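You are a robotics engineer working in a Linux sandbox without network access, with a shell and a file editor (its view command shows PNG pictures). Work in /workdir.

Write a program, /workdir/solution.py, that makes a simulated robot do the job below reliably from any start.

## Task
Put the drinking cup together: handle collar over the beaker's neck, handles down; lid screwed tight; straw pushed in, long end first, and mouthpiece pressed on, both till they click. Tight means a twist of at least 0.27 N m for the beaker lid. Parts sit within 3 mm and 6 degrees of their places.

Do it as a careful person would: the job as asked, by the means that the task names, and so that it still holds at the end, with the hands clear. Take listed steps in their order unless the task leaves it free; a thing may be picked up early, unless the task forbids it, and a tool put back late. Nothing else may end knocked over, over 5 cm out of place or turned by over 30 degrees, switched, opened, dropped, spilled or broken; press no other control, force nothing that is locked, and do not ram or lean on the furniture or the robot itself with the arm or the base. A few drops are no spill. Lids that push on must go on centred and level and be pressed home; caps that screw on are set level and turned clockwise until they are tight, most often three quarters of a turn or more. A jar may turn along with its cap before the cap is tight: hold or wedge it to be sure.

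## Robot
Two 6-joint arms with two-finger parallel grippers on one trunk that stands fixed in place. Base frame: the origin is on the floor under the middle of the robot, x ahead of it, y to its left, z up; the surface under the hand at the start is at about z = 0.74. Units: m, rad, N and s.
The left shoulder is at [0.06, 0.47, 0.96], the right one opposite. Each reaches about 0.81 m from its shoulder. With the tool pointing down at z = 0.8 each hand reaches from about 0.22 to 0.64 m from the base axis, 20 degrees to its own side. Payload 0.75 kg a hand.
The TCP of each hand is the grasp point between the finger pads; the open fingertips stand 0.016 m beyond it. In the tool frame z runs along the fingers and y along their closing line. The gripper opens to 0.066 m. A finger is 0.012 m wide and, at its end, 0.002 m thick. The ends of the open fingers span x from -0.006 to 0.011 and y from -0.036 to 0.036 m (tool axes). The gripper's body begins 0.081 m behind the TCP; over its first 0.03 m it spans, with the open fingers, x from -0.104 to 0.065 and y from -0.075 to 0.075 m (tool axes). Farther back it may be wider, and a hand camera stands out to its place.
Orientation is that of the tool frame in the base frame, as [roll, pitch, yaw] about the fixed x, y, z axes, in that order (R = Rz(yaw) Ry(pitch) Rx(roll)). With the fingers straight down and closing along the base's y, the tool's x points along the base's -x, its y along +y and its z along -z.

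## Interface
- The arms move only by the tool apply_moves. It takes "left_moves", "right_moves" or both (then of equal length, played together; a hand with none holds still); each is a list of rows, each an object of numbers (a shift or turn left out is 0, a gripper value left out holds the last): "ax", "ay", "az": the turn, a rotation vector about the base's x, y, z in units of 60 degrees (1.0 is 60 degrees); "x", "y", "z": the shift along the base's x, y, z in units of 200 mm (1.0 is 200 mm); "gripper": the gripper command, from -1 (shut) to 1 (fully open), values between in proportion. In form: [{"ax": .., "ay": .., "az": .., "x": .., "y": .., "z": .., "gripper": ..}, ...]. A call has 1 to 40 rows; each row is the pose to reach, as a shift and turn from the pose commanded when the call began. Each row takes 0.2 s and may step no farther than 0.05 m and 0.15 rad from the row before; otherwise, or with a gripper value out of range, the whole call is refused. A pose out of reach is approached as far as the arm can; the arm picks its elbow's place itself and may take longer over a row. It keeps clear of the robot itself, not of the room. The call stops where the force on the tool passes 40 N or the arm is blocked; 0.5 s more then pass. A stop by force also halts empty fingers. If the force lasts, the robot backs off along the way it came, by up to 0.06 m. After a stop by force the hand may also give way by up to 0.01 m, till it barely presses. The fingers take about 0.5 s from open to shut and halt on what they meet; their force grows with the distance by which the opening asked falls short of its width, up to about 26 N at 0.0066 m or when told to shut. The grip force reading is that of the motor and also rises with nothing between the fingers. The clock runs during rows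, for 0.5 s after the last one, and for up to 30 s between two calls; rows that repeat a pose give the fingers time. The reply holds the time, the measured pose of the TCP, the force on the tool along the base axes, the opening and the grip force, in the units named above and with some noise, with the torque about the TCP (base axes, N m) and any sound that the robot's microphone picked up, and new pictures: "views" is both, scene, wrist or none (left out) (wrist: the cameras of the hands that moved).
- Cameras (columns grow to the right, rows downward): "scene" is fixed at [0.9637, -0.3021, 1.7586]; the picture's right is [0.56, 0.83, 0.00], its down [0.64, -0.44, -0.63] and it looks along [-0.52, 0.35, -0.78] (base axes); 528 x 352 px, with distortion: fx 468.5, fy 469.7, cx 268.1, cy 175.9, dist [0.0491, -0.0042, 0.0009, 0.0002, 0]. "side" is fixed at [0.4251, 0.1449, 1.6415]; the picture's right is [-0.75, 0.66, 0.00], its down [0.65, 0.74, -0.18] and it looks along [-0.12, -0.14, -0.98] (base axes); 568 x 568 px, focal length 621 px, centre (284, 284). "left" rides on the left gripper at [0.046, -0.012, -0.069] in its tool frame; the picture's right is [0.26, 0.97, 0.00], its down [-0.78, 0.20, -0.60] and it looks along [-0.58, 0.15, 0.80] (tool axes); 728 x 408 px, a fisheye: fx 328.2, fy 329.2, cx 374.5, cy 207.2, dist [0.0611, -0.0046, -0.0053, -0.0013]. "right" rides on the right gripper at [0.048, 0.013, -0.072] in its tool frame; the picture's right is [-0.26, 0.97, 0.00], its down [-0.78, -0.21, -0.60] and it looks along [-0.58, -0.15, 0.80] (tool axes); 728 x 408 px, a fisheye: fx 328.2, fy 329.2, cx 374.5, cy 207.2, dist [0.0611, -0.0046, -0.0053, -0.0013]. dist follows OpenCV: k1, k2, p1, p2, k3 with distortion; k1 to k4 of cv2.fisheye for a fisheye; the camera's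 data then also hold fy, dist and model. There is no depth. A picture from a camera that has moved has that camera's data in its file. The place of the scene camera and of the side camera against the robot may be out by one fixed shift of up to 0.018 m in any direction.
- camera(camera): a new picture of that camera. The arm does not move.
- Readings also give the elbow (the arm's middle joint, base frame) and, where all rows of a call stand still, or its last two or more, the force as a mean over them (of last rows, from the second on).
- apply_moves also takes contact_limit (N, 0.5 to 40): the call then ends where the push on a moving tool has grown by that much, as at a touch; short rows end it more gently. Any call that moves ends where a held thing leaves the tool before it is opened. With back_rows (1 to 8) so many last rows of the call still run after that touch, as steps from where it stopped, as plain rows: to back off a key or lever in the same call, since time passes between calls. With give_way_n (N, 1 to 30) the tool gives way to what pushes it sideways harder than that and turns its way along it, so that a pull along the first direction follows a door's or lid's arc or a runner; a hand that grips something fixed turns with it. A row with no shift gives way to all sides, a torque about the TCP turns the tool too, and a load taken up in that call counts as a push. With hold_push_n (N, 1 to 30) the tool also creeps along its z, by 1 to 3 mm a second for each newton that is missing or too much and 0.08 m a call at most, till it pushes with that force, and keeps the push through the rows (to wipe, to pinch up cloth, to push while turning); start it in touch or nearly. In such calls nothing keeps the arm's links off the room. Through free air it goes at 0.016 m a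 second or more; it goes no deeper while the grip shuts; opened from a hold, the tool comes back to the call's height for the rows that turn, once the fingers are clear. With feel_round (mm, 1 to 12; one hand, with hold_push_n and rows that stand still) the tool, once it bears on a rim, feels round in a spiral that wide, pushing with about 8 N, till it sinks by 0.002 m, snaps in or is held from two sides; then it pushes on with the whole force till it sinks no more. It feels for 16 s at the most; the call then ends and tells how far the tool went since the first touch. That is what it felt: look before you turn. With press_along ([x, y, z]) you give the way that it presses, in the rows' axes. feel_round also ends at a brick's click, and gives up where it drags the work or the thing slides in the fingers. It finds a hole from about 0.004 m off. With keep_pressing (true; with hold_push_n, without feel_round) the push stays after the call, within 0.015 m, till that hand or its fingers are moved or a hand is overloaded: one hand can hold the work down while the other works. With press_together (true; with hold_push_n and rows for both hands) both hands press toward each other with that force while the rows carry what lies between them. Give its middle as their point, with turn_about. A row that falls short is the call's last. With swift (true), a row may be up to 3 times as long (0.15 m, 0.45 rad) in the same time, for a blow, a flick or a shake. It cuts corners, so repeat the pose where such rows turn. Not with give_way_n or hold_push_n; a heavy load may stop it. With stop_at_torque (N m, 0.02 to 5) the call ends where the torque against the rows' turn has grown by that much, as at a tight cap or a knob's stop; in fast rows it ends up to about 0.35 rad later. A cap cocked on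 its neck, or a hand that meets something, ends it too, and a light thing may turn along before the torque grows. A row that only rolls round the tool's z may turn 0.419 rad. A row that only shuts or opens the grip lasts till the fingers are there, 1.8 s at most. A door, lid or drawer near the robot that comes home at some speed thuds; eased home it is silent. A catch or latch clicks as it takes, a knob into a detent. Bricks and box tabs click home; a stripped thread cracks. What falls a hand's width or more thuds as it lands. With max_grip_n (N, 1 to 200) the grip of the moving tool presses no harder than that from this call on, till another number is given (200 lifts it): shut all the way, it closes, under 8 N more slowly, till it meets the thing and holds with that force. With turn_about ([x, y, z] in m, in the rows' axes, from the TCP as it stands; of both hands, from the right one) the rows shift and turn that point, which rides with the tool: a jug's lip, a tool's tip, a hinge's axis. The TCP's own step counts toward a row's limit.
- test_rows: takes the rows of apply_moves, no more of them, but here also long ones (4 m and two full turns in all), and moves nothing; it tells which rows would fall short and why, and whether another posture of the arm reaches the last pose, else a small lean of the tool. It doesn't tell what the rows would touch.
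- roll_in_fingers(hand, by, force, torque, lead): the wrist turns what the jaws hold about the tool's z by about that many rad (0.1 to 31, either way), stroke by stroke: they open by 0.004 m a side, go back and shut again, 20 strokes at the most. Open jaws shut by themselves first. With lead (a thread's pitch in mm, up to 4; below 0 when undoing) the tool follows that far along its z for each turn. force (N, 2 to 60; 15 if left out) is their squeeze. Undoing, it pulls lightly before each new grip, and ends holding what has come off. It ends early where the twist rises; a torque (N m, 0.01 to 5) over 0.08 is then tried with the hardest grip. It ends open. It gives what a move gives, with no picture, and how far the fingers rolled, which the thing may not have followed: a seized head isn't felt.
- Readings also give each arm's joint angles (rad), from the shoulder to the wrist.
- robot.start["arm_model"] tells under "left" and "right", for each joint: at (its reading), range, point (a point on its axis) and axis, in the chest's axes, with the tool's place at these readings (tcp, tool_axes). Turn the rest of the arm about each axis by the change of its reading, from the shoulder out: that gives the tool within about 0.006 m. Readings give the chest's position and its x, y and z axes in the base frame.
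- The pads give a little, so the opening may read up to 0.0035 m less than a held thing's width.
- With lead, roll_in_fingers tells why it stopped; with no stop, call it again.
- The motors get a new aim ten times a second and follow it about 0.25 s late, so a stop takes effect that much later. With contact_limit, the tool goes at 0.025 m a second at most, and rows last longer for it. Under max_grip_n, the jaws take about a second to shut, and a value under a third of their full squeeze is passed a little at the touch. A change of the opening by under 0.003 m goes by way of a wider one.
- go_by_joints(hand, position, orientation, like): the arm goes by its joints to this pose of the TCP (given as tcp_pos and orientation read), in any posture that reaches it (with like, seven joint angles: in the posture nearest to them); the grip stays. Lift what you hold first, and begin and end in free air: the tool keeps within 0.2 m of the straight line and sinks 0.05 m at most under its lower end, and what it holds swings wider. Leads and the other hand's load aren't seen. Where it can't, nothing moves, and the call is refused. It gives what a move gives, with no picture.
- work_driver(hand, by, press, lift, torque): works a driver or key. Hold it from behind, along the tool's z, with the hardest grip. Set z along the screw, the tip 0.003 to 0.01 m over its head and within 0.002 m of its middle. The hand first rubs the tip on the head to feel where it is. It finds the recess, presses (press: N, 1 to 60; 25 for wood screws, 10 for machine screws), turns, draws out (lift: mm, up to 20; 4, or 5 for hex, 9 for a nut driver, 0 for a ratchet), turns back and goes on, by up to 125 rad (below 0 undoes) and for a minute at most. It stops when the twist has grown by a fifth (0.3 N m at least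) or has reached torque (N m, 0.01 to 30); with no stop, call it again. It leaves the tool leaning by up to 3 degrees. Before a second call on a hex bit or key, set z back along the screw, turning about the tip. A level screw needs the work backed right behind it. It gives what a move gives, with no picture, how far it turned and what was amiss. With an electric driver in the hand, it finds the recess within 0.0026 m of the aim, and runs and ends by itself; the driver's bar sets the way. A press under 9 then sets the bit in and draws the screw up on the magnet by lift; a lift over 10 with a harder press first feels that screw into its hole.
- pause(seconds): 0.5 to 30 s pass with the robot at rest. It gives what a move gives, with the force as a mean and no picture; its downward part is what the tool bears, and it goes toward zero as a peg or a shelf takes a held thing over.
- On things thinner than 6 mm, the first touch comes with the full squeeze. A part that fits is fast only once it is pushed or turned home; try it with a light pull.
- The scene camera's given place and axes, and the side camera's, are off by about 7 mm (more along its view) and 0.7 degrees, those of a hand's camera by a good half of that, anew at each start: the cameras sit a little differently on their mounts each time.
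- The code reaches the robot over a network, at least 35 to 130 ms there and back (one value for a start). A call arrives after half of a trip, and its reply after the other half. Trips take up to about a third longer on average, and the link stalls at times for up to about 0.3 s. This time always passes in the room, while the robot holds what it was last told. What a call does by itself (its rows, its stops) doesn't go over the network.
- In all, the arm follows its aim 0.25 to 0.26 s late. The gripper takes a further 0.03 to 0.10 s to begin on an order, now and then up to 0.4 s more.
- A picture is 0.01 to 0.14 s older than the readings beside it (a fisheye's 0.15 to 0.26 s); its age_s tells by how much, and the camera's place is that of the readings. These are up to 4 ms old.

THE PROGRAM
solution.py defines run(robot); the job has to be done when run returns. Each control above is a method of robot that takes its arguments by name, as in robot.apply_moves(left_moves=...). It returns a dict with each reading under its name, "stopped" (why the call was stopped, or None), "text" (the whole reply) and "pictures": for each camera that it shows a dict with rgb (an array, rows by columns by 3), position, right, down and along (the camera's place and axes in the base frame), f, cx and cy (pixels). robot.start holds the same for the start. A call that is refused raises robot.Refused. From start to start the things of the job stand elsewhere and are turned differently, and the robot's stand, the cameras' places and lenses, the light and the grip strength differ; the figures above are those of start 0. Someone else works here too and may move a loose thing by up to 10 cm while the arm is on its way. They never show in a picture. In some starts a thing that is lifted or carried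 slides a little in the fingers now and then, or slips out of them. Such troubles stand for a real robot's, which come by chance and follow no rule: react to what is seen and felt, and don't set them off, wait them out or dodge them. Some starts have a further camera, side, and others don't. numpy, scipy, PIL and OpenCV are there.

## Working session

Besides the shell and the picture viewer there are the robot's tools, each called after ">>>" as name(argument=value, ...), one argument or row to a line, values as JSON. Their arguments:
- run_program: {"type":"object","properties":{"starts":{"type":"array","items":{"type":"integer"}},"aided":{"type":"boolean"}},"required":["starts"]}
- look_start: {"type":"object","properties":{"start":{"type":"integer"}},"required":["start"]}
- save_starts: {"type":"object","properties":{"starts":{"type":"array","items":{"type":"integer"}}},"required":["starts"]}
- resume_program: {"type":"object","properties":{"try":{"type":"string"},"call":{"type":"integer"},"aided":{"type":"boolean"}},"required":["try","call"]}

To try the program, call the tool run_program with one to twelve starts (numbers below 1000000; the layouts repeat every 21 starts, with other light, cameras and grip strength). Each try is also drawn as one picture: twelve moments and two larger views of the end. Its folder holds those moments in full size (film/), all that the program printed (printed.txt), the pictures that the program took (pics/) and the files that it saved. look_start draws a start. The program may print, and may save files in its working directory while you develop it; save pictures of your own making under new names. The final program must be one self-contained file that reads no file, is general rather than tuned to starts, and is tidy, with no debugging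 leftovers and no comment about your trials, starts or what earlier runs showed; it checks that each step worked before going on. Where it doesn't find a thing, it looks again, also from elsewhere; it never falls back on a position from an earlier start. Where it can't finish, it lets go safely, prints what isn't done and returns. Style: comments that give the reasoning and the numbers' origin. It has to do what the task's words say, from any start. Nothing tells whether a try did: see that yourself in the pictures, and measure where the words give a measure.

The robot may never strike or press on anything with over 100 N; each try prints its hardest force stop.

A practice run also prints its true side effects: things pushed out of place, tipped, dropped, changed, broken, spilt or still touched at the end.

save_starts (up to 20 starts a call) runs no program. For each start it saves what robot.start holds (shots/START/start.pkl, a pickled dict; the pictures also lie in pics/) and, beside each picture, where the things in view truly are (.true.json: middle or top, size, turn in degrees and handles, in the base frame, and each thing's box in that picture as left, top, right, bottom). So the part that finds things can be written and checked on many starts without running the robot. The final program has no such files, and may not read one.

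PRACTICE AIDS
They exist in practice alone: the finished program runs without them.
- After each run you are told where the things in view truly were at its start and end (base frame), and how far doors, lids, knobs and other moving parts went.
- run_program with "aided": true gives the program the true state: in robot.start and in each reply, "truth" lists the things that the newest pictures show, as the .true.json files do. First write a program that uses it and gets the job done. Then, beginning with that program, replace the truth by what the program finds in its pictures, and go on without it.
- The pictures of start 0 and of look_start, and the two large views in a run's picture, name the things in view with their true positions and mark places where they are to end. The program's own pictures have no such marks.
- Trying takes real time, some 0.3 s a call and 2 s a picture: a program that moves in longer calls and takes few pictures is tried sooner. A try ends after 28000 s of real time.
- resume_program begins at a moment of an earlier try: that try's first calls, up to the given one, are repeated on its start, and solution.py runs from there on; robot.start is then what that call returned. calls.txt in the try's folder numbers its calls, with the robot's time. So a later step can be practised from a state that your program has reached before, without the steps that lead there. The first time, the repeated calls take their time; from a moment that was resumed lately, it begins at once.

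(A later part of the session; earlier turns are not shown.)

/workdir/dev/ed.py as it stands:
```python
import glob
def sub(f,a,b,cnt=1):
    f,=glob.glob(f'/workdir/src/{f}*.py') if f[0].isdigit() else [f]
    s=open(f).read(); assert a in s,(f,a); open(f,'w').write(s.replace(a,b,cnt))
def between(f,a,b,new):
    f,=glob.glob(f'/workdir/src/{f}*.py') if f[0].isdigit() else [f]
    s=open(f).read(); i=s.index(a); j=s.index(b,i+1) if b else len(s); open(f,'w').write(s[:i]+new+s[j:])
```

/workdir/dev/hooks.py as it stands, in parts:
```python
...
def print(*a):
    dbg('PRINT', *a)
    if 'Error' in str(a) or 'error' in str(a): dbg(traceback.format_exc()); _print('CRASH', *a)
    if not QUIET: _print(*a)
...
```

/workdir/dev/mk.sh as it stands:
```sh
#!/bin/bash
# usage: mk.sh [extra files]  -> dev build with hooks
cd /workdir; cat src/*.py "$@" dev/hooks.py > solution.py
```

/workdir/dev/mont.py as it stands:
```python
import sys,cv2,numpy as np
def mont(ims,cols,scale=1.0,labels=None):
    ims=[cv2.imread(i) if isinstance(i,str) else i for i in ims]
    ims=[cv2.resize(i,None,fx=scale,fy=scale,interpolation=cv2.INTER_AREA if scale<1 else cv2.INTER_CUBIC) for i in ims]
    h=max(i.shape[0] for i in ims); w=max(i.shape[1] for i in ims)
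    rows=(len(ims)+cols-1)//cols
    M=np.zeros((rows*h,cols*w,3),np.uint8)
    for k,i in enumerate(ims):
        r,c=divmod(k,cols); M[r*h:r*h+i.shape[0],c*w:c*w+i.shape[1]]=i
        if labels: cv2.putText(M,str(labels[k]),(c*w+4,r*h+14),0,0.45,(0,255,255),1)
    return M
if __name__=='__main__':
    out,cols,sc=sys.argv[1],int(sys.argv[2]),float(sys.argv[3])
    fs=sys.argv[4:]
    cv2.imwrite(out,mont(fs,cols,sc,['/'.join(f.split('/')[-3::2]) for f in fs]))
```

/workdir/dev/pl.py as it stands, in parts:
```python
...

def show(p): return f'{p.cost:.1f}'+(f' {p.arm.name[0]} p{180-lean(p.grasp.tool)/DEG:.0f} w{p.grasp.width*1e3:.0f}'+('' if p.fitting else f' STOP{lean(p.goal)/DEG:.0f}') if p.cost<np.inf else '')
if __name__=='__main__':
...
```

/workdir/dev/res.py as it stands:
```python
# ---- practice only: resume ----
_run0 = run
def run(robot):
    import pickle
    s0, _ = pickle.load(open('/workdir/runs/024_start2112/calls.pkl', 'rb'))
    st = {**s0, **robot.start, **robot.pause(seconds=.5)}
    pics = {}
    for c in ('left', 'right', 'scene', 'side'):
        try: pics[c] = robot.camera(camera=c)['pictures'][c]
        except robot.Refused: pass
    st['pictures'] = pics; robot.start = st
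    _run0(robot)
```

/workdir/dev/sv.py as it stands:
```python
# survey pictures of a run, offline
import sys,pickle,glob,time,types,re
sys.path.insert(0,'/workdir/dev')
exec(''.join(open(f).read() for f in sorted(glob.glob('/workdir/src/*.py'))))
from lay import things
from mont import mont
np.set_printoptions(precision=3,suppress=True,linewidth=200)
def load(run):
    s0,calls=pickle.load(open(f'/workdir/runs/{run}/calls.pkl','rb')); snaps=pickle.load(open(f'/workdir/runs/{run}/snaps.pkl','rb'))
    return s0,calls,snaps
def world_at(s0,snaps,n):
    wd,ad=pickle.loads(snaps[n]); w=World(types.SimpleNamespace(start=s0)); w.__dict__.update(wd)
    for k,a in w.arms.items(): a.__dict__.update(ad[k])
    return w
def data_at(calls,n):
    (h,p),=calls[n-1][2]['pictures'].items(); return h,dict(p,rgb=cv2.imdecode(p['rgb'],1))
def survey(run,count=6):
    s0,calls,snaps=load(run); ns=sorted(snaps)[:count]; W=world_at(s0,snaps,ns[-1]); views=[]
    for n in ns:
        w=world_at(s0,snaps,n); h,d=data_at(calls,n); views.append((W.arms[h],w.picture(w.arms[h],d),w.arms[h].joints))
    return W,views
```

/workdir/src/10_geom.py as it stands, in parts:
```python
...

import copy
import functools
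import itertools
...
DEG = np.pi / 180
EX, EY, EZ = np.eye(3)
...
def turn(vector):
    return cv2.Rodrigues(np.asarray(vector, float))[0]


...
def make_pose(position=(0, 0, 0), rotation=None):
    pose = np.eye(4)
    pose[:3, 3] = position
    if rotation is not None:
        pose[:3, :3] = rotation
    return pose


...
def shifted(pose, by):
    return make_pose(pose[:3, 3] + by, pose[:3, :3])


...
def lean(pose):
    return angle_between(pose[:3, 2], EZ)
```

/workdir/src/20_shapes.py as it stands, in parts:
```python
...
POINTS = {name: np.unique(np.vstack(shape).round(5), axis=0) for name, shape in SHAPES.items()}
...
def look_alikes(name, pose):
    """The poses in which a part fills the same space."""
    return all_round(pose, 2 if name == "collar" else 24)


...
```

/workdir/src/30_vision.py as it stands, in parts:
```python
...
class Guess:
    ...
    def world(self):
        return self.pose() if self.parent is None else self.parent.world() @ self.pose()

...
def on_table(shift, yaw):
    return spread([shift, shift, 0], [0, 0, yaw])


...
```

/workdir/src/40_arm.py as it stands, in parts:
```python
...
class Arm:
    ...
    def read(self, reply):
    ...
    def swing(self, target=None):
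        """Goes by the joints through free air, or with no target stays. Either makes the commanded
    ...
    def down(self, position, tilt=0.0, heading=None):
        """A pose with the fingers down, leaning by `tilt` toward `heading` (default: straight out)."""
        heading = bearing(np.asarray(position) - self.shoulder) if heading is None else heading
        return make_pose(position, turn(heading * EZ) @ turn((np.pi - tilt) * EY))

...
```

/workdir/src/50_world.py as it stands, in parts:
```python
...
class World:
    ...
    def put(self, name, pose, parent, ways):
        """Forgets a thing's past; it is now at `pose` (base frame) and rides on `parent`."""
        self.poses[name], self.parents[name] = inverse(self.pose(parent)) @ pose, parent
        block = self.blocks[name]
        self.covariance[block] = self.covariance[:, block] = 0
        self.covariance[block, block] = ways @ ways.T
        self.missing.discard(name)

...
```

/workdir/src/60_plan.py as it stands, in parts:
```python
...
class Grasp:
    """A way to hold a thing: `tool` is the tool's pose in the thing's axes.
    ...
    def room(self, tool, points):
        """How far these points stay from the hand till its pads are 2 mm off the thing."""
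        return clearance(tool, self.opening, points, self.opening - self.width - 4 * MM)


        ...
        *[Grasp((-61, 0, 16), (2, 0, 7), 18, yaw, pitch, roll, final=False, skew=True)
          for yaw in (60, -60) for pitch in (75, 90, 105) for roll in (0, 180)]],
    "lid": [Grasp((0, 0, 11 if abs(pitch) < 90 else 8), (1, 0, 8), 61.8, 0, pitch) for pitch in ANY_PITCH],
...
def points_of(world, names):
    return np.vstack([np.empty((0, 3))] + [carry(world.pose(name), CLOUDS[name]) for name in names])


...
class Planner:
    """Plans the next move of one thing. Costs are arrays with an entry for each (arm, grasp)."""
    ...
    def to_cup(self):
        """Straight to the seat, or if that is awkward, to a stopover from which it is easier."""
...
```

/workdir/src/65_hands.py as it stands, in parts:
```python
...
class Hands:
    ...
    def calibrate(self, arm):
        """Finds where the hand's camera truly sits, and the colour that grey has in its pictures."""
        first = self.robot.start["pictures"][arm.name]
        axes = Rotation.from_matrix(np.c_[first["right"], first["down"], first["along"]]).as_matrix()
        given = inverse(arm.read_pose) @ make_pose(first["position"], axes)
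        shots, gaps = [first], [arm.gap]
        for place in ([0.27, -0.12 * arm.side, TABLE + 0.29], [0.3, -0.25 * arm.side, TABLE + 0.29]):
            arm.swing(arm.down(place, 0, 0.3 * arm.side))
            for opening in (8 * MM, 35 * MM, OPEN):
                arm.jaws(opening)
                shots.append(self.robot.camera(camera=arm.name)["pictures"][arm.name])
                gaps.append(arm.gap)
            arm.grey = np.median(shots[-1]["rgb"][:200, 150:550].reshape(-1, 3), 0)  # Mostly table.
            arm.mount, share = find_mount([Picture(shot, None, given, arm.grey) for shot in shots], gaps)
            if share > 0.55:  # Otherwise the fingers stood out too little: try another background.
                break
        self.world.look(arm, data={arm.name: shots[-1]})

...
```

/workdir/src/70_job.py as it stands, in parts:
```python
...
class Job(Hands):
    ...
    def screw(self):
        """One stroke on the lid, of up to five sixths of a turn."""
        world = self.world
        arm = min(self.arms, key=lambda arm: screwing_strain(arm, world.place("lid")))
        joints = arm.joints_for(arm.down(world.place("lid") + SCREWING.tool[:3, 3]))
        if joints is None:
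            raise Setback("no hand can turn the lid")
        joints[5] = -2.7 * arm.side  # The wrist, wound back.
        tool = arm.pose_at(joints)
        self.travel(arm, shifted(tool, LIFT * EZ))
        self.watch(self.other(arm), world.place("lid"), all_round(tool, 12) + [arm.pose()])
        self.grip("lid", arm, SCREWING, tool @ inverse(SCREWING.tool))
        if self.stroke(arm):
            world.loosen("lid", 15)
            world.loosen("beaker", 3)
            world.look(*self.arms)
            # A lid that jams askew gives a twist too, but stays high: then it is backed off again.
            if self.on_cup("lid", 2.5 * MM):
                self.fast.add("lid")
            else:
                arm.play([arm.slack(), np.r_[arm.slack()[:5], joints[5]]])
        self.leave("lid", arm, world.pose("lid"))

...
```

```bash
cd /workdir && cat > /tmp/t.py <<'EOF'
exec(open('/workdir/dev/sv.py').read())
s0,calls,snaps=load('028_start2112'); w=world_at(s0,snaps,63)
sup=points_of(w,['beaker']); c=look_alikes('collar',w.pose('collar'))[1]
for h in (8,16):
 for yaw in (60,55,50):
  for pad in (7,9):
    o=[]
    for roll in (0,13,-13):
      pose=c@make_pose(rotation=turn(roll*DEG*EZ))
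      for pitch in (75,90,105):
        g=Grasp((-61,0,h),(2,0,pad),18,-yaw,pitch,final=False,skew=True); tool=pose@g.tool
        o.append(round(float(g.room(shifted(tool,.004*EZ),sup))*1e3,1))
      o.append(f'sl{abs(tool[2,1]):.2f}')
    print(h,yaw,pad,round(float(g.room(g.tool,POINTS['collar']))*1e3,1),o)
EOF
OMP_NUM_THREADS=1 python3 /tmp/t.py | sed 's/np.float64//g'
```

```text
8 60 7 2.2 [0.7, 1.7, 4.0, 'sl0.29', 13.1, 14.0, 15.0, 'sl0.50', 0.0, 3.3, 1.5, 'sl0.07']
8 60 9 2.3 [1.7, 3.6, 5.9, 'sl0.29', 14.0, 14.5, 15.9, 'sl0.50', 0.3, 3.5, 3.5, 'sl0.07']
8 55 7 1.8 [4.9, 6.8, 8.9, 'sl0.37', 15.9, 16.4, 17.2, 'sl0.57', 2.0, 5.6, 5.6, 'sl0.16']
8 55 9 1.8 [6.6, 8.6, 10.8, 'sl0.37', 16.3, 17.0, 18.1, 'sl0.57', 4.0, 5.6, 5.6, 'sl0.16']
8 50 7 1.4 [9.7, 11.8, 13.3, 'sl0.45', 16.3, 16.9, 17.6, 'sl0.64', 5.9, 6.6, 7.0, 'sl0.24']
8 50 9 1.4 [11.2, 13.5, 13.5, 'sl0.45', 17.2, 18.1, 18.8, 'sl0.64', 7.4, 7.2, 7.6, 'sl0.24']
16 60 7 2.2 [1.8, 1.7, 2.2, 'sl0.29', 14.0, 14.0, 14.4, 'sl0.50', 0.4, 3.3, 0.0, 'sl0.07']
16 60 9 2.2 [3.4, 3.6, 3.9, 'sl0.29', 14.5, 14.5, 15.0, 'sl0.50', 1.9, 3.5, 1.5, 'sl0.07']
16 55 7 1.8 [6.6, 6.8, 7.1, 'sl0.37', 16.1, 16.4, 16.4, 'sl0.57', 4.1, 5.6, 3.9, 'sl0.16']
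16 55 9 1.8 [8.1, 8.6, 8.8, 'sl0.37', 16.8, 17.0, 17.2, 'sl0.57', 5.6, 5.6, 5.6, 'sl0.16']
16 50 7 1.4 [11.2, 11.8, 12.0, 'sl0.45', 16.2, 16.8, 16.7, 'sl0.64', 6.2, 6.2, 6.3, 'sl0.24']
16 50 9 1.4 [12.6, 13.3, 13.3, 'sl0.45', 17.3, 18.0, 17.7, 'sl0.64', 6.5, 6.9, 7.0, 'sl0.24']
```

```bash
cd /workdir && python3 - <<'EOF'
exec(open('/workdir/dev/ed.py').read())
sub('60','for yaw in (60, -60) for pitch in (75, 90, 105)','for yaw in (55, -55) for pitch in (75, 90, 105)')
EOF
cat > /tmp/t.py <<'EOF'
exec(open('/workdir/dev/sv.py').read())
def show(p): return f'{p.cost:.1f}'+(f' {p.arm.name[0]} p{180-lean(p.grasp.tool)/DEG:.0f} w{p.grasp.width*1e3:.0f}'+('' if p.fitting else f' STOP{lean(p.goal)/DEG:.0f}') if p.cost<np.inf else '')
s0,calls,snaps=load('028_start2112'); w=world_at(s0,snaps,63)
for k in range(4):
    t=time.time(); p=Planner(w,'collar').to_cup(); print(show(p),time.time()-t)
    if p.fitting or p.cost==np.inf: break
    w.put('collar',p.goal,None,on_table(0,0))
EOF
OMP_NUM_THREADS=1 python3 /tmp/t.py; dev/mk.sh dev/res.py
```

```text
48.8 l p75 w18 STOP65 7.9153642654418945
4.2 l p50 w13 STOP0 2.5128490924835205
0.0 l p0 w22 0.8851542472839355
```

>>> resume_program(
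  try="023_start2112",
  call=80,
  aided=true,
)

```text
start 2112: the program ran to its end; ended at 715 s after 395 calls; force stops 0; side effects: none; picture: runs/030_start2112/film.png
truly, at the start (base frame, m): drinking beaker middle [0.394, 0.027, 0.789], turned -105.0 degrees; handle collar middle [0.568, 0.071, 0.771], turned 25.0 degrees; beaker lid middle [0.414, 0.181, 0.753], turned -31.0 degrees; valve straw middle [0.496, -0.07, 0.808], turned -94.0 degrees; mouthpiece middle [0.493, -0.114, 0.778], turned -94.0 degrees; foam ball middle [0.476, -0.201, 0.772], turned -87.0 degrees; straw holder middle [0.494, -0.092, 0.756], turned -94.0 degrees; second target rod middle [0.552, -0.196, 0.774], turned to -0.0 degrees (shut 0.0, open 8.0); foam ball middle [0.508, -0.392, 0.773], turned -75.0 degrees; lid middle [0.58, 0.33, 0.9], turned -60.0 degrees; tumbler middle [0.445, 0.33, 0.786], turned -90.0 degrees; fifth target rod middle [0.567, -0.377, 0.774], turned to 0.0 degrees (shut 0.0, open 8.0); foam ball middle [0.641, -0.087, 0.772], turned -83.0 degrees; travel mug middle [0.58, 0.33, 0.816], turned -60.0 degrees; first target rod middle [0.701, -0.08, 0.774], turned to -0.0 degrees (shut 0.0, open 8.0)
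truly, at the end (base frame, m): drinking beaker middle [0.332, 0.019, 0.789], turned -107.0 degrees; handle collar middle [0.332, 0.019, 0.793], turned -89.0 degrees; beaker lid middle [0.332, 0.019, 0.837], turned 150.0 degrees; valve straw middle [0.332, 0.019, 0.824], turned -95.0 degrees; mouthpiece middle [0.332, 0.019, 0.893], turned -95.0 degrees; tumbler middle [0.445, 0.33, 0.786], turned -90.0 degrees; lid middle [0.58, 0.33, 0.9], turned -60.0 degrees; foam ball middle [0.476, -0.201, 0.772], turned -87.0 degrees; foam ball middle [0.508, -0.392, 0.773], turned -75.0 degrees; wooden peg middle [0.43, 0.5, 0.77], turned -90.0 degrees; travel mug middle [0.58, 0.33, 0.816], turned -60.0 degrees; second target rod middle [0.552, -0.196, 0.774], turned to -0.0 degrees (shut 0.0, open 8.0); fifth target rod middle [0.567, -0.377, 0.774], turned to 0.0 degrees (shut 0.0, open 8.0); wooden peg middle [0.43, 0.57, 0.77], turned -90.0 degrees; straw holder middle [0.495, -0.092, 0.756], turned -94.0 degrees; foam ball middle [0.464, -0.588, 0.77], turned -53.0 degrees
truly, parts that move: second target rod turns from 0 (shut) to 8 (open) degrees: -0 at the start, -0 to -0 on the way, -0 at the end; fifth target rod turns from 0 (shut) to 8 (open) degrees: 0 at the start, 0 to 0 on the way, 0 at the end; first target rod turns from 0 (shut) to 8 (open) degrees: -0 at the start, -0 to -0 on the way, -0 at the end; fourth target rod turns from 0 (shut) to 8 (open) degrees: 0 at the start, 0 to 0 on the way, 0 at the end; second servo bracket turns from -1 (shut) to 90 (open) degrees: -1.2 at the start, -1.2 to -1.2 on the way, -1.2 at the end
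```

```bash
cd /workdir && cat dev/src_023/*.py > solution.py; grep -E 'PRINT|take|set_down|aside' runs/030_start2112/log.txt | cut -c1-150 | head -30; for s in 1 6 7; do sed -n 86,92p runs/027_start$s/calls.txt | tr '\n' ';'; echo; done; grep -c . runs/027_start2/calls.txt; sed -n 609,613p runs/027_start2/calls.txt
```

```text
[37 194s] PRINT locate collar 3 ('new', None, 88, ([2., 4., 0.])) col[379. 29.] y-71 t88 z-8
[37 194s] > take beaker right c0.2 p15 w53
[47 220s] < take gap 51.30 lean 0.79
[47 220s] > set_down beaker 
[65 249s] PRINT locate collar 3 ('kept', None, 88, ([1., 5., 0.])) col[323. 17.] y-73 t88 z-8
[65 249s] > take collar left c49.2 p90 w18
[76 276s] < take gap 8.90 lean 86.65
[76 276s] > set_down collar 
[87 300s] > take collar right c3.8 p50 w13
[101 323s] < take gap 12.20 lean 64.73
[101 323s] > set_down collar 
[102 328s] PRINT Setback: the right hand fell short: stopped in row 8 (right hand): the held thing left the tool; the commanded pose is now the measur
[113 349s] PRINT locate collar 3 ('new', None, 65, ([-3., 2., -1.])) col[311. 140.] y-60 t65 z-21
[113 349s] > take collar left c4.3 p50 w13
[124 372s] < take gap 12.20 lean 64.97
[124 372s] > set_down collar 
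[136 390s] > take collar left c0.1 p0 w22
[147 404s] < take gap 20.90 lean 0.13
[175 433s] > take lid left c0.0 p0 w62
[191 452s] < take gap 59.50 lean 0.24
[286 581s] > take straw right c0.4 p20 w8
[299 603s] < take gap 7.10 lean 0.37
[337 647s] > take mouthpiece right c0.2 p10 w15
[349 663s] < take gap 14.10 lean 1.22
86 146.6 s apply_moves;87 149.8 s apply_moves;88 149.9 s camera;89 163.3 s go_by_joints;90 164.9 s apply_moves;91 165.7 s go_by_joints;92 168.9 s apply_moves;
86 139.6 s apply_moves;87 139.7 s camera;88 143.3 s apply_moves;89 146.8 s apply_moves;90 146.9 s camera;91 159.5 s go_by_joints;92 160.3 s go_by_joints;
86 136.3 s camera;87 137.4 s apply_moves;88 138.4 s apply_moves;89 140.0 s apply_moves;90 140.0 s camera;91 141.2 s apply_moves;92 142.8 s apply_moves;
745
609 1051.3 s camera
610 1055.8 s apply_moves
611 1055.9 s camera
612 1067.1 s apply_moves
613 1072.3 s apply_moves
```

```bash
cd /workdir && dev/mk.sh dev/res.py
```

```text
(no output)
```

>>> resume_program(
  try="027_start1",
  call=88,
  aided=true,
)

```text
start 1: the program ran to its end; ended at 668 s after 370 calls; force stops 0; side effects: none; picture: runs/031_start1/film.png
truly, at the start (base frame, m): drinking beaker middle [0.394, -0.024, 0.789], turned 155.0 degrees; handle collar middle [0.527, 0.006, 0.771], turned 115.0 degrees; beaker lid middle [0.385, 0.087, 0.753], turned 100.0 degrees; valve straw middle [0.375, -0.126, 0.808], turned -110.0 degrees; mouthpiece middle [0.36, -0.168, 0.778], turned -110.0 degrees; straw holder middle [0.367, -0.147, 0.756], turned -110.0 degrees; tumbler middle [0.445, 0.23, 0.786], turned -90.0 degrees; foam ball middle [0.476, -0.301, 0.772], turned -87.0 degrees; lid middle [0.58, 0.23, 0.9], turned -60.0 degrees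; second target rod middle [0.552, -0.296, 0.774], turned to -0.0 degrees (shut 0.0, open 8.0); travel mug middle [0.58, 0.23, 0.816], turned -60.0 degrees; foam ball middle [0.641, -0.187, 0.772], turned -83.0 degrees; wooden peg middle [0.43, 0.4, 0.77], turned -90.0 degrees; first target rod middle [0.701, -0.18, 0.774], turned to -0.0 degrees (shut 0.0, open 8.0); foam ball middle [0.508, -0.492, 0.773], turned -75.0 degrees; wooden peg middle [0.564, 0.382, 0.776], turned -90.0 degrees
truly, at the end (base frame, m): drinking beaker middle [0.273, -0.01, 0.789], turned 154.0 degrees; handle collar middle [0.273, -0.01, 0.793], turned -56.0 degrees; beaker lid middle [0.273, -0.01, 0.837], turned -82.0 degrees; valve straw middle [0.273, -0.01, 0.824], turned -111.0 degrees; mouthpiece middle [0.273, -0.01, 0.893], turned -101.0 degrees; tumbler middle [0.445, 0.23, 0.786], turned -90.0 degrees; wooden peg middle [0.43, 0.4, 0.77], turned -90.0 degrees; foam ball middle [0.476, -0.301, 0.772], turned -87.0 degrees; lid middle [0.58, 0.23, 0.9], turned -60.0 degrees; straw holder middle [0.367, -0.147, 0.756], turned -110.0 degrees; wooden peg middle [0.43, 0.47, 0.77], turned -90.0 degrees; second target rod middle [0.552, -0.296, 0.774], turned to -0.0 degrees (shut 0.0, open 8.0); travel mug middle [0.58, 0.23, 0.816], turned -60.0 degrees; wooden peg middle [0.564, 0.382, 0.776], turned -90.0 degrees; foam ball middle [0.508, -0.492, 0.773], turned -75.0 degrees; peg board middle [0.54, 0.43, 0.753], turned -90.0 degrees
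truly, parts that move: second target rod turns from 0 (shut) to 8 (open) degrees: -0 at the start, -0 to -0 on the way, -0 at the end; first target rod turns from 0 (shut) to 8 (open) degrees: -0 at the start, -0 to -0 on the way, -0 at the end; fifth target rod turns from 0 (shut) to 8 (open) degrees: 0 at the start, 0 to 0 on the way, 0 at the end; seventh target button slides from 0 (shut) to 3 (open) mm: -0 at the start, -0 to -0 on the way, -0 at the end
```

>>> resume_program(
  try="027_start6",
  call=90,
  aided=true,
)

```text
start 6: the program ran to its end; ended at 583 s after 342 calls; force stops 0; side effects: none; picture: runs/032_start6/film.png
truly, at the start (base frame, m): drinking beaker middle [0.392, 0.047, 0.789], turned -107.0 degrees; handle collar middle [0.679, 0.132, 0.771], turned -56.0 degrees; beaker lid middle [0.496, 0.123, 0.753], turned 170.0 degrees; valve straw middle [0.329, -0.037, 0.808], turned -102.0 degrees; mouthpiece middle [0.32, -0.08, 0.778], turned -102.0 degrees; straw holder middle [0.324, -0.058, 0.756], turned -102.0 degrees; foam ball middle [0.476, -0.201, 0.772], turned -87.0 degrees; lid middle [0.58, 0.33, 0.9], turned -60.0 degrees; tumbler middle [0.445, 0.33, 0.786], turned -90.0 degrees; second target rod middle [0.552, -0.196, 0.774], turned to -0.0 degrees (shut 0.0, open 8.0); travel mug middle [0.58, 0.33, 0.816], turned -60.0 degrees; foam ball middle [0.641, -0.087, 0.772], turned -83.0 degrees; wooden peg middle [0.43, 0.5, 0.77], turned -90.0 degrees; foam ball middle [0.508, -0.392, 0.773], turned -75.0 degrees; first target rod middle [0.701, -0.08, 0.774], turned to -0.0 degrees (shut 0.0, open 8.0); fifth target rod middle [0.567, -0.377, 0.774], turned to 0.0 degrees (shut 0.0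, open 8.0)
truly, at the end (base frame, m): drinking beaker middle [0.3, 0.201, 0.789], turned -109.0 degrees; handle collar middle [0.3, 0.202, 0.793], turned -3.0 degrees; beaker lid middle [0.3, 0.201, 0.837], turned -8.0 degrees; valve straw middle [0.3, 0.201, 0.824], turned -104.0 degrees; mouthpiece middle [0.3, 0.201, 0.893], turned -100.0 degrees; tumbler middle [0.445, 0.33, 0.786], turned -90.0 degrees; lid middle [0.58, 0.33, 0.9], turned -60.0 degrees; foam ball middle [0.476, -0.201, 0.772], turned -87.0 degrees; foam ball middle [0.508, -0.392, 0.773], turned -75.0 degrees; wooden peg middle [0.43, 0.5, 0.77], turned -90.0 degrees; travel mug middle [0.58, 0.33, 0.816], turned -60.0 degrees; straw holder middle [0.325, -0.057, 0.756], turned -103.0 degrees; second target rod middle [0.552, -0.196, 0.774], turned to -0.0 degrees (shut 0.0, open 8.0); fifth target rod middle [0.567, -0.377, 0.774], turned to 0.0 degrees (shut 0.0, open 8.0); wooden peg middle [0.43, 0.57, 0.77], turned -90.0 degrees; wooden peg middle [0.564, 0.482, 0.776], turned -90.0 degrees
truly, parts that move: second target rod turns from 0 (shut) to 8 (open) degrees: -0 at the start, -0 to -0 on the way, -0 at the end; first target rod turns from 0 (shut) to 8 (open) degrees: -0 at the start, -0 to -0 on the way, -0 at the end; fifth target rod turns from 0 (shut) to 8 (open) degrees: 0 at the start, 0 to 0 on the way, 0 at the end; fourth target rod turns from 0 (shut) to 8 (open) degrees: 0 at the start, 0 to 0 on the way, 0 at the end; seventh target button slides from 0 (shut) to 3 (open) mm: -0 at the start, -0 to -0 on the way, -0 at the end; sixth target button slides from 0 (shut) to 3 (open) mm: -0 at the start, -0 to -0 on the way, -0 at the end; speed dial turns from -40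 (shut) to 40 (open) degrees: 40 at the start, 40 to 40 on the way, 40 at the end; fifth target button slides from 0 (shut) to 3 (open) mm: -0 at the start, -0 to -0 on the way, -0 at the end
```

>>> resume_program(
  try="027_start2",
  call=611,
  aided=true,
)

```text
start 2: the program ran to its end; ended at 1097 s after 57 calls; force stops 0; side effects: none; picture: runs/033_start2/film.png
truly, at the start (base frame, m): drinking beaker middle [0.395, 0.142, 0.789], turned 115.0 degrees; handle collar middle [0.672, 0.159, 0.771], turned 153.0 degrees; beaker lid middle [0.516, 0.18, 0.753], turned 102.0 degrees; valve straw middle [0.429, 0.038, 0.808], turned -59.0 degrees; mouthpiece middle [0.451, 0.0, 0.778], turned -59.0 degrees; lid middle [0.63, 0.38, 0.9], turned -60.0 degrees; straw holder middle [0.44, 0.019, 0.756], turned -59.0 degrees; tumbler middle [0.495, 0.38, 0.786], turned -90.0 degrees; foam ball middle [0.526, -0.151, 0.772], turned -87.0 degrees; travel mug middle [0.63, 0.38, 0.816], turned -60.0 degrees; second target rod middle [0.602, -0.146, 0.774], turned to -0.0 degrees (shut 0.0, open 8.0); wooden peg middle [0.48, 0.55, 0.77], turned -90.0 degrees; wooden peg middle [0.614, 0.532, 0.776], turned -90.0 degrees; foam ball middle [0.691, -0.037, 0.772], turned -83.0 degrees; wooden peg middle [0.48, 0.62, 0.77], turned -90.0 degrees; wooden peg middle [0.614, 0.58, 0.776], turned -90.0 degrees
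truly, at the end (base frame, m): drinking beaker middle [0.388, 0.148, 0.789], turned 107.0 degrees; handle collar middle [0.388, 0.149, 0.793], turned -157.0 degrees; beaker lid middle [0.388, 0.148, 0.837], turned -155.0 degrees; valve straw middle [0.287, 0.154, 0.746], turned -108.0 degrees; mouthpiece middle [0.451, 0.001, 0.778], turned -59.0 degrees; tumbler middle [0.495, 0.38, 0.786], turned -90.0 degrees; lid middle [0.63, 0.38, 0.9], turned -60.0 degrees; foam ball middle [0.558, -0.342, 0.773], turned -75.0 degrees; foam ball middle [0.526, -0.151, 0.772], turned -87.0 degrees; wooden peg middle [0.48, 0.55, 0.77], turned -90.0 degrees; travel mug middle [0.63, 0.38, 0.816], turned -60.0 degrees; fifth target rod middle [0.617, -0.327, 0.774], turned to 0.0 degrees (shut 0.0, open 8.0); foam ball middle [0.515, -0.538, 0.77], turned -53.0 degrees; straw holder middle [0.44, 0.019, 0.756], turned -59.0 degrees; second target rod middle [0.602, -0.146, 0.774], turned to -0.0 degrees (shut 0.0, open 8.0); fourth target rod middle [0.597, -0.477, 0.772], turned to 0.0 degrees (shut 0.0, open 8.0)
truly, parts that move: second target rod turns from 0 (shut) to 8 (open) degrees: -0 at the start, -0 to -0 on the way, -0 at the end; first target rod turns from 0 (shut) to 8 (open) degrees: -0 at the start, -0 to -0 on the way, -0 at the end; fifth target rod turns from 0 (shut) to 8 (open) degrees: 0 at the start, 0 to 0 on the way, 0 at the end; fourth target rod turns from 0 (shut) to 8 (open) degrees: 0 at the start, 0 to 0 on the way, 0 at the end; seventh target button slides from 0 (shut) to 3 (open) mm: -0 at the start, -0 to -0 on the way, -0 at the end; sixth target button slides from 0 (shut) to 3 (open) mm: -0 at the start, -0 to -0 on the way, -0 at the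 end; sixth target rod turns from 0 (shut) to 8 (open) degrees: 0 at the start, 0 to 0 on the way, 0 at the end
```

```bash
cd /workdir && cat dev/src_023/*.py > solution.py; for r in 031_start1 032_start6; do grep -E 'PRINT|> take|aside' runs/$r/log.txt | cut -c1-130 | head -12; done;  grep -vE '> (watch|park|recover)' runs/033_start2/log.txt | cut -c1-170 | head -16
```

```text
[35 196s] PRINT locate collar 3 ('new', None, 69, ([6., -1., -1.])) col[395. -61.] y136 t70 z-22
[35 196s] > take beaker left c0.1 p15 w53
[63 254s] PRINT locate collar 3 ('new', None, 72, ([7., -2., -0.])) col[292. -33.] y-164 t72 z-21
[63 254s] > take collar right c4.0 p30 w41
[88 303s] > take collar left c0.0 p0 w22
[101 323s] PRINT Setback: the collar isn't in the fingers as it was
[102 325s] PRINT Setback: the left hand fell short: stopped (left hand): the held thing left the tool; the commanded pose is now t
[111 340s] PRINT locate collar 3 ('kept', None, 0, ([7., -3., -0.])) col[267. 189.] y-61 t0 z0
[111 340s] > take collar left c0.1 p0 w22
[147 387s] > take lid left c0.0 p0 w62
[291 562s] > take straw right c0.1 p0 w8
[328 614s] > take mouthpiece right c0.0 p0 w15
[35 189s] PRINT locate collar 3 ('new', None, 65, ([-3., -1., -1.])) col[419. 50.] y108 t65 z-21
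[35 189s] > take beaker left c0.0 p0 w53
[59 232s] > take collar left c3.2 p50 w13
[86 274s] > take collar left c0.2 p0 w22
[133 323s] > take lid left c0.0 p0 w62
[251 467s] > take straw left c0.3 p10 w8
[293 518s] > take mouthpiece left c0.5 p20 w15
[6 1057s] REFUSED go_by_joints it found no way there; nothing moved
[6 1057s] PRINT Setback: the left hand can't go there: it found no way there; nothing moved
[11 1063s] REFUSED go_by_joints it found no way there; nothing moved
[11 1063s] PRINT Setback: the left hand can't go there: it found no way there; nothing moved
[14 1065s] REFUSED go_by_joints it found no way there; nothing moved
[14 1065s] PRINT Setback: the left hand can't go there: it found no way there; nothing moved
[17 1066s] REFUSED go_by_joints it found no way there; nothing moved
[17 1066s] PRINT Setback: the left hand can't go there: it found no way there; nothing moved
[20 1068s] REFUSED go_by_joints it found no way there; nothing moved
[20 1068s] PRINT Setback: the left hand can't go there: it found no way there; nothing moved
[23 1070s] REFUSED go_by_joints it found no way there; nothing moved
[23 1070s] PRINT Setback: the left hand can't go there: it found no way there; nothing moved
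[26 1072s] REFUSED go_by_joints it found no way there; nothing moved
[26 1072s] PRINT Setback: the left hand can't go there: it found no way there; nothing moved
[29 1074s] REFUSED go_by_joints it found no way there; nothing moved
[29 1074s] PRINT Setback: the left hand can't go there: it found no way there; nothing moved
```

```bash
cd /workdir && sed -n 1,32p src/10_geom.py && python3 - <<'EOF'
exec(open('/workdir/dev/ed.py').read())
sub('10','import copy\n','import contextlib\nimport copy\n')
sub('65','''            arm.swing(arm.down(place, 0, 0.3 * arm.side))
''','''            with contextlib.suppress(Setback):  # If the way isn't free, the view from here will do.
                arm.swing(arm.down(place, 0, 0.3 * arm.side))
''')
EOF
python3 dev/lint.py; dev/mk.sh dev/res.py
```

```text
"""Puts a child's drinking cup together: collar, lid, straw and mouthpiece, in that order.

The arms are soft and their readings are off by more than the parts' clearances, so everything is
steered by the hands' cameras. Outlines of the known shapes are fitted to the pictures, and one
filter keeps track of the things and of the arms' errors together. One hand fits a part while the
other watches from the side. The lid is turned till the wrist reads the twist asked for, and the
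straw and the mouthpiece are pressed till they are heard to click.

Each step is chosen from the state that was last seen, so a part that is moved, slides in the
fingers or falls is looked for, taken up as it lies and fitted again.
"""

import copy
import functools
import itertools
from collections import namedtuple

import cv2
import numpy as np
from scipy.linalg import block_diag
from scipy.ndimage import gaussian_filter, maximum_filter
from scipy.spatial import KDTree
from scipy.spatial.transform import Rotation

MM = 0.001
DEG = np.pi / 180
EX, EY, EZ = np.eye(3)
TABLE = 0.74  # Height of the table, from the robot's description.


# ---------------------------------------------------------------------------------------------
# Rigid motions. A pose is a 4 x 4 matrix.
blank runs 0 lines 2071
```

>>> resume_program(
  try="027_start2",
  call=612,
  aided=true,
)

```text
start 2: the program ran to its end; ended at 1367 s after 219 calls; force stops 0; side effects: none; picture: runs/034_start2/film.png
truly, at the start (base frame, m): drinking beaker middle [0.395, 0.142, 0.789], turned 115.0 degrees; handle collar middle [0.672, 0.159, 0.771], turned 153.0 degrees; beaker lid middle [0.516, 0.18, 0.753], turned 102.0 degrees; valve straw middle [0.429, 0.038, 0.808], turned -59.0 degrees; mouthpiece middle [0.451, 0.0, 0.778], turned -59.0 degrees; lid middle [0.63, 0.38, 0.9], turned -60.0 degrees; straw holder middle [0.44, 0.019, 0.756], turned -59.0 degrees; tumbler middle [0.495, 0.38, 0.786], turned -90.0 degrees; foam ball middle [0.526, -0.151, 0.772], turned -87.0 degrees; travel mug middle [0.63, 0.38, 0.816], turned -60.0 degrees; second target rod middle [0.602, -0.146, 0.774], turned to -0.0 degrees (shut 0.0, open 8.0); wooden peg middle [0.48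, 0.55, 0.77], turned -90.0 degrees; wooden peg middle [0.614, 0.532, 0.776], turned -90.0 degrees; foam ball middle [0.691, -0.037, 0.772], turned -83.0 degrees; wooden peg middle [0.48, 0.62, 0.77], turned -90.0 degrees; wooden peg middle [0.614, 0.58, 0.776], turned -90.0 degrees
truly, at the end (base frame, m): drinking beaker middle [0.308, -0.059, 0.789], turned 29.0 degrees; handle collar middle [0.309, -0.059, 0.793], turned 125.0 degrees; beaker lid middle [0.308, -0.059, 0.837], turned 126.0 degrees; valve straw middle [0.308, -0.059, 0.824], turned 91.0 degrees; mouthpiece middle [0.308, -0.059, 0.893], turned -64.0 degrees; tumbler middle [0.495, 0.38, 0.786], turned -90.0 degrees; lid middle [0.63, 0.38, 0.9], turned -60.0 degrees; foam ball middle [0.558, -0.342, 0.773], turned -75.0 degrees; foam ball middle [0.526, -0.151, 0.772], turned -87.0 degrees; travel mug middle [0.63, 0.38, 0.816], turned -60.0 degrees; wooden peg middle [0.48, 0.55, 0.77], turned -90.0 degrees; fifth target rod middle [0.617, -0.327, 0.774], turned to 0.0 degrees (shut 0.0, open 8.0); foam ball middle [0.515, -0.538, 0.77], turned -53.0 degrees; straw holder middle [0.44, 0.02, 0.756], turned -59.0 degrees; second target rod middle [0.602, -0.146, 0.774], turned to -0.0 degrees (shut 0.0, open 8.0); fourth target rod middle [0.597, -0.477, 0.772], turned to 0.0 degrees (shut 0.0, open 8.0)
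truly, parts that move: second target rod turns from 0 (shut) to 8 (open) degrees: -0 at the start, -0 to -0 on the way, -0 at the end; fifth target rod turns from 0 (shut) to 8 (open) degrees: 0 at the start, 0 to 0 on the way, 0 at the end; fourth target rod turns from 0 (shut) to 8 (open) degrees: 0 at the start, 0 to 0 on the way, 0 at the end; first target rod turns from 0 (shut) to 8 (open) degrees: -0 at the start, -0 to -0 on the way, -0 at the end; sixth target rod turns from 0 (shut) to 8 (open) degrees: 0 at the start, 0 to 0 on the way, 0 at the end; second servo bracket turns from -1 (shut) to 90 (open) degrees: -1.2 at the start, -1.2 to -1.2 on the way, -1.2 at the end
```

```bash
cd /workdir && grep -E 'PRINT|> take|aside|< stroke' runs/034_start2/log.txt | cut -c1-120 | head; python3 - <<'EOF'
exec(open('/workdir/dev/ed.py').read())
sub('70','''                self.fast.add("lid")
            else:
''','''                self.fast.add("lid")
            elif "lid" in world.seen:
''')
EOF
python3 dev/lint.py; rm -rf dev/src_034; cp -r src dev/src_034; sed -i "s/DROPS = .*/DROPS = {'collar': 3, 'lid': 1, 'straw': 2, 'mouthpiece': 1}/" dev/drop2.py; dev/mk.sh dev/drop2.py
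```

```text
[35 1114s] PRINT locate lid 3 ('new', 'beaker', 0, ([-9., 2., 0.])) lid[388. 148.] y-155 t0 z84
[52 1146s] < stroke True 0.49
[59 1151s] > take beaker left c0.5 p15 w62
[81 1185s] > take straw left c4.2 p90 w8
[109 1231s] > take straw left c2.5 p60 w8
[172 1308s] > take mouthpiece left c0.5 p20 w15
blank runs 0 lines 2071
```

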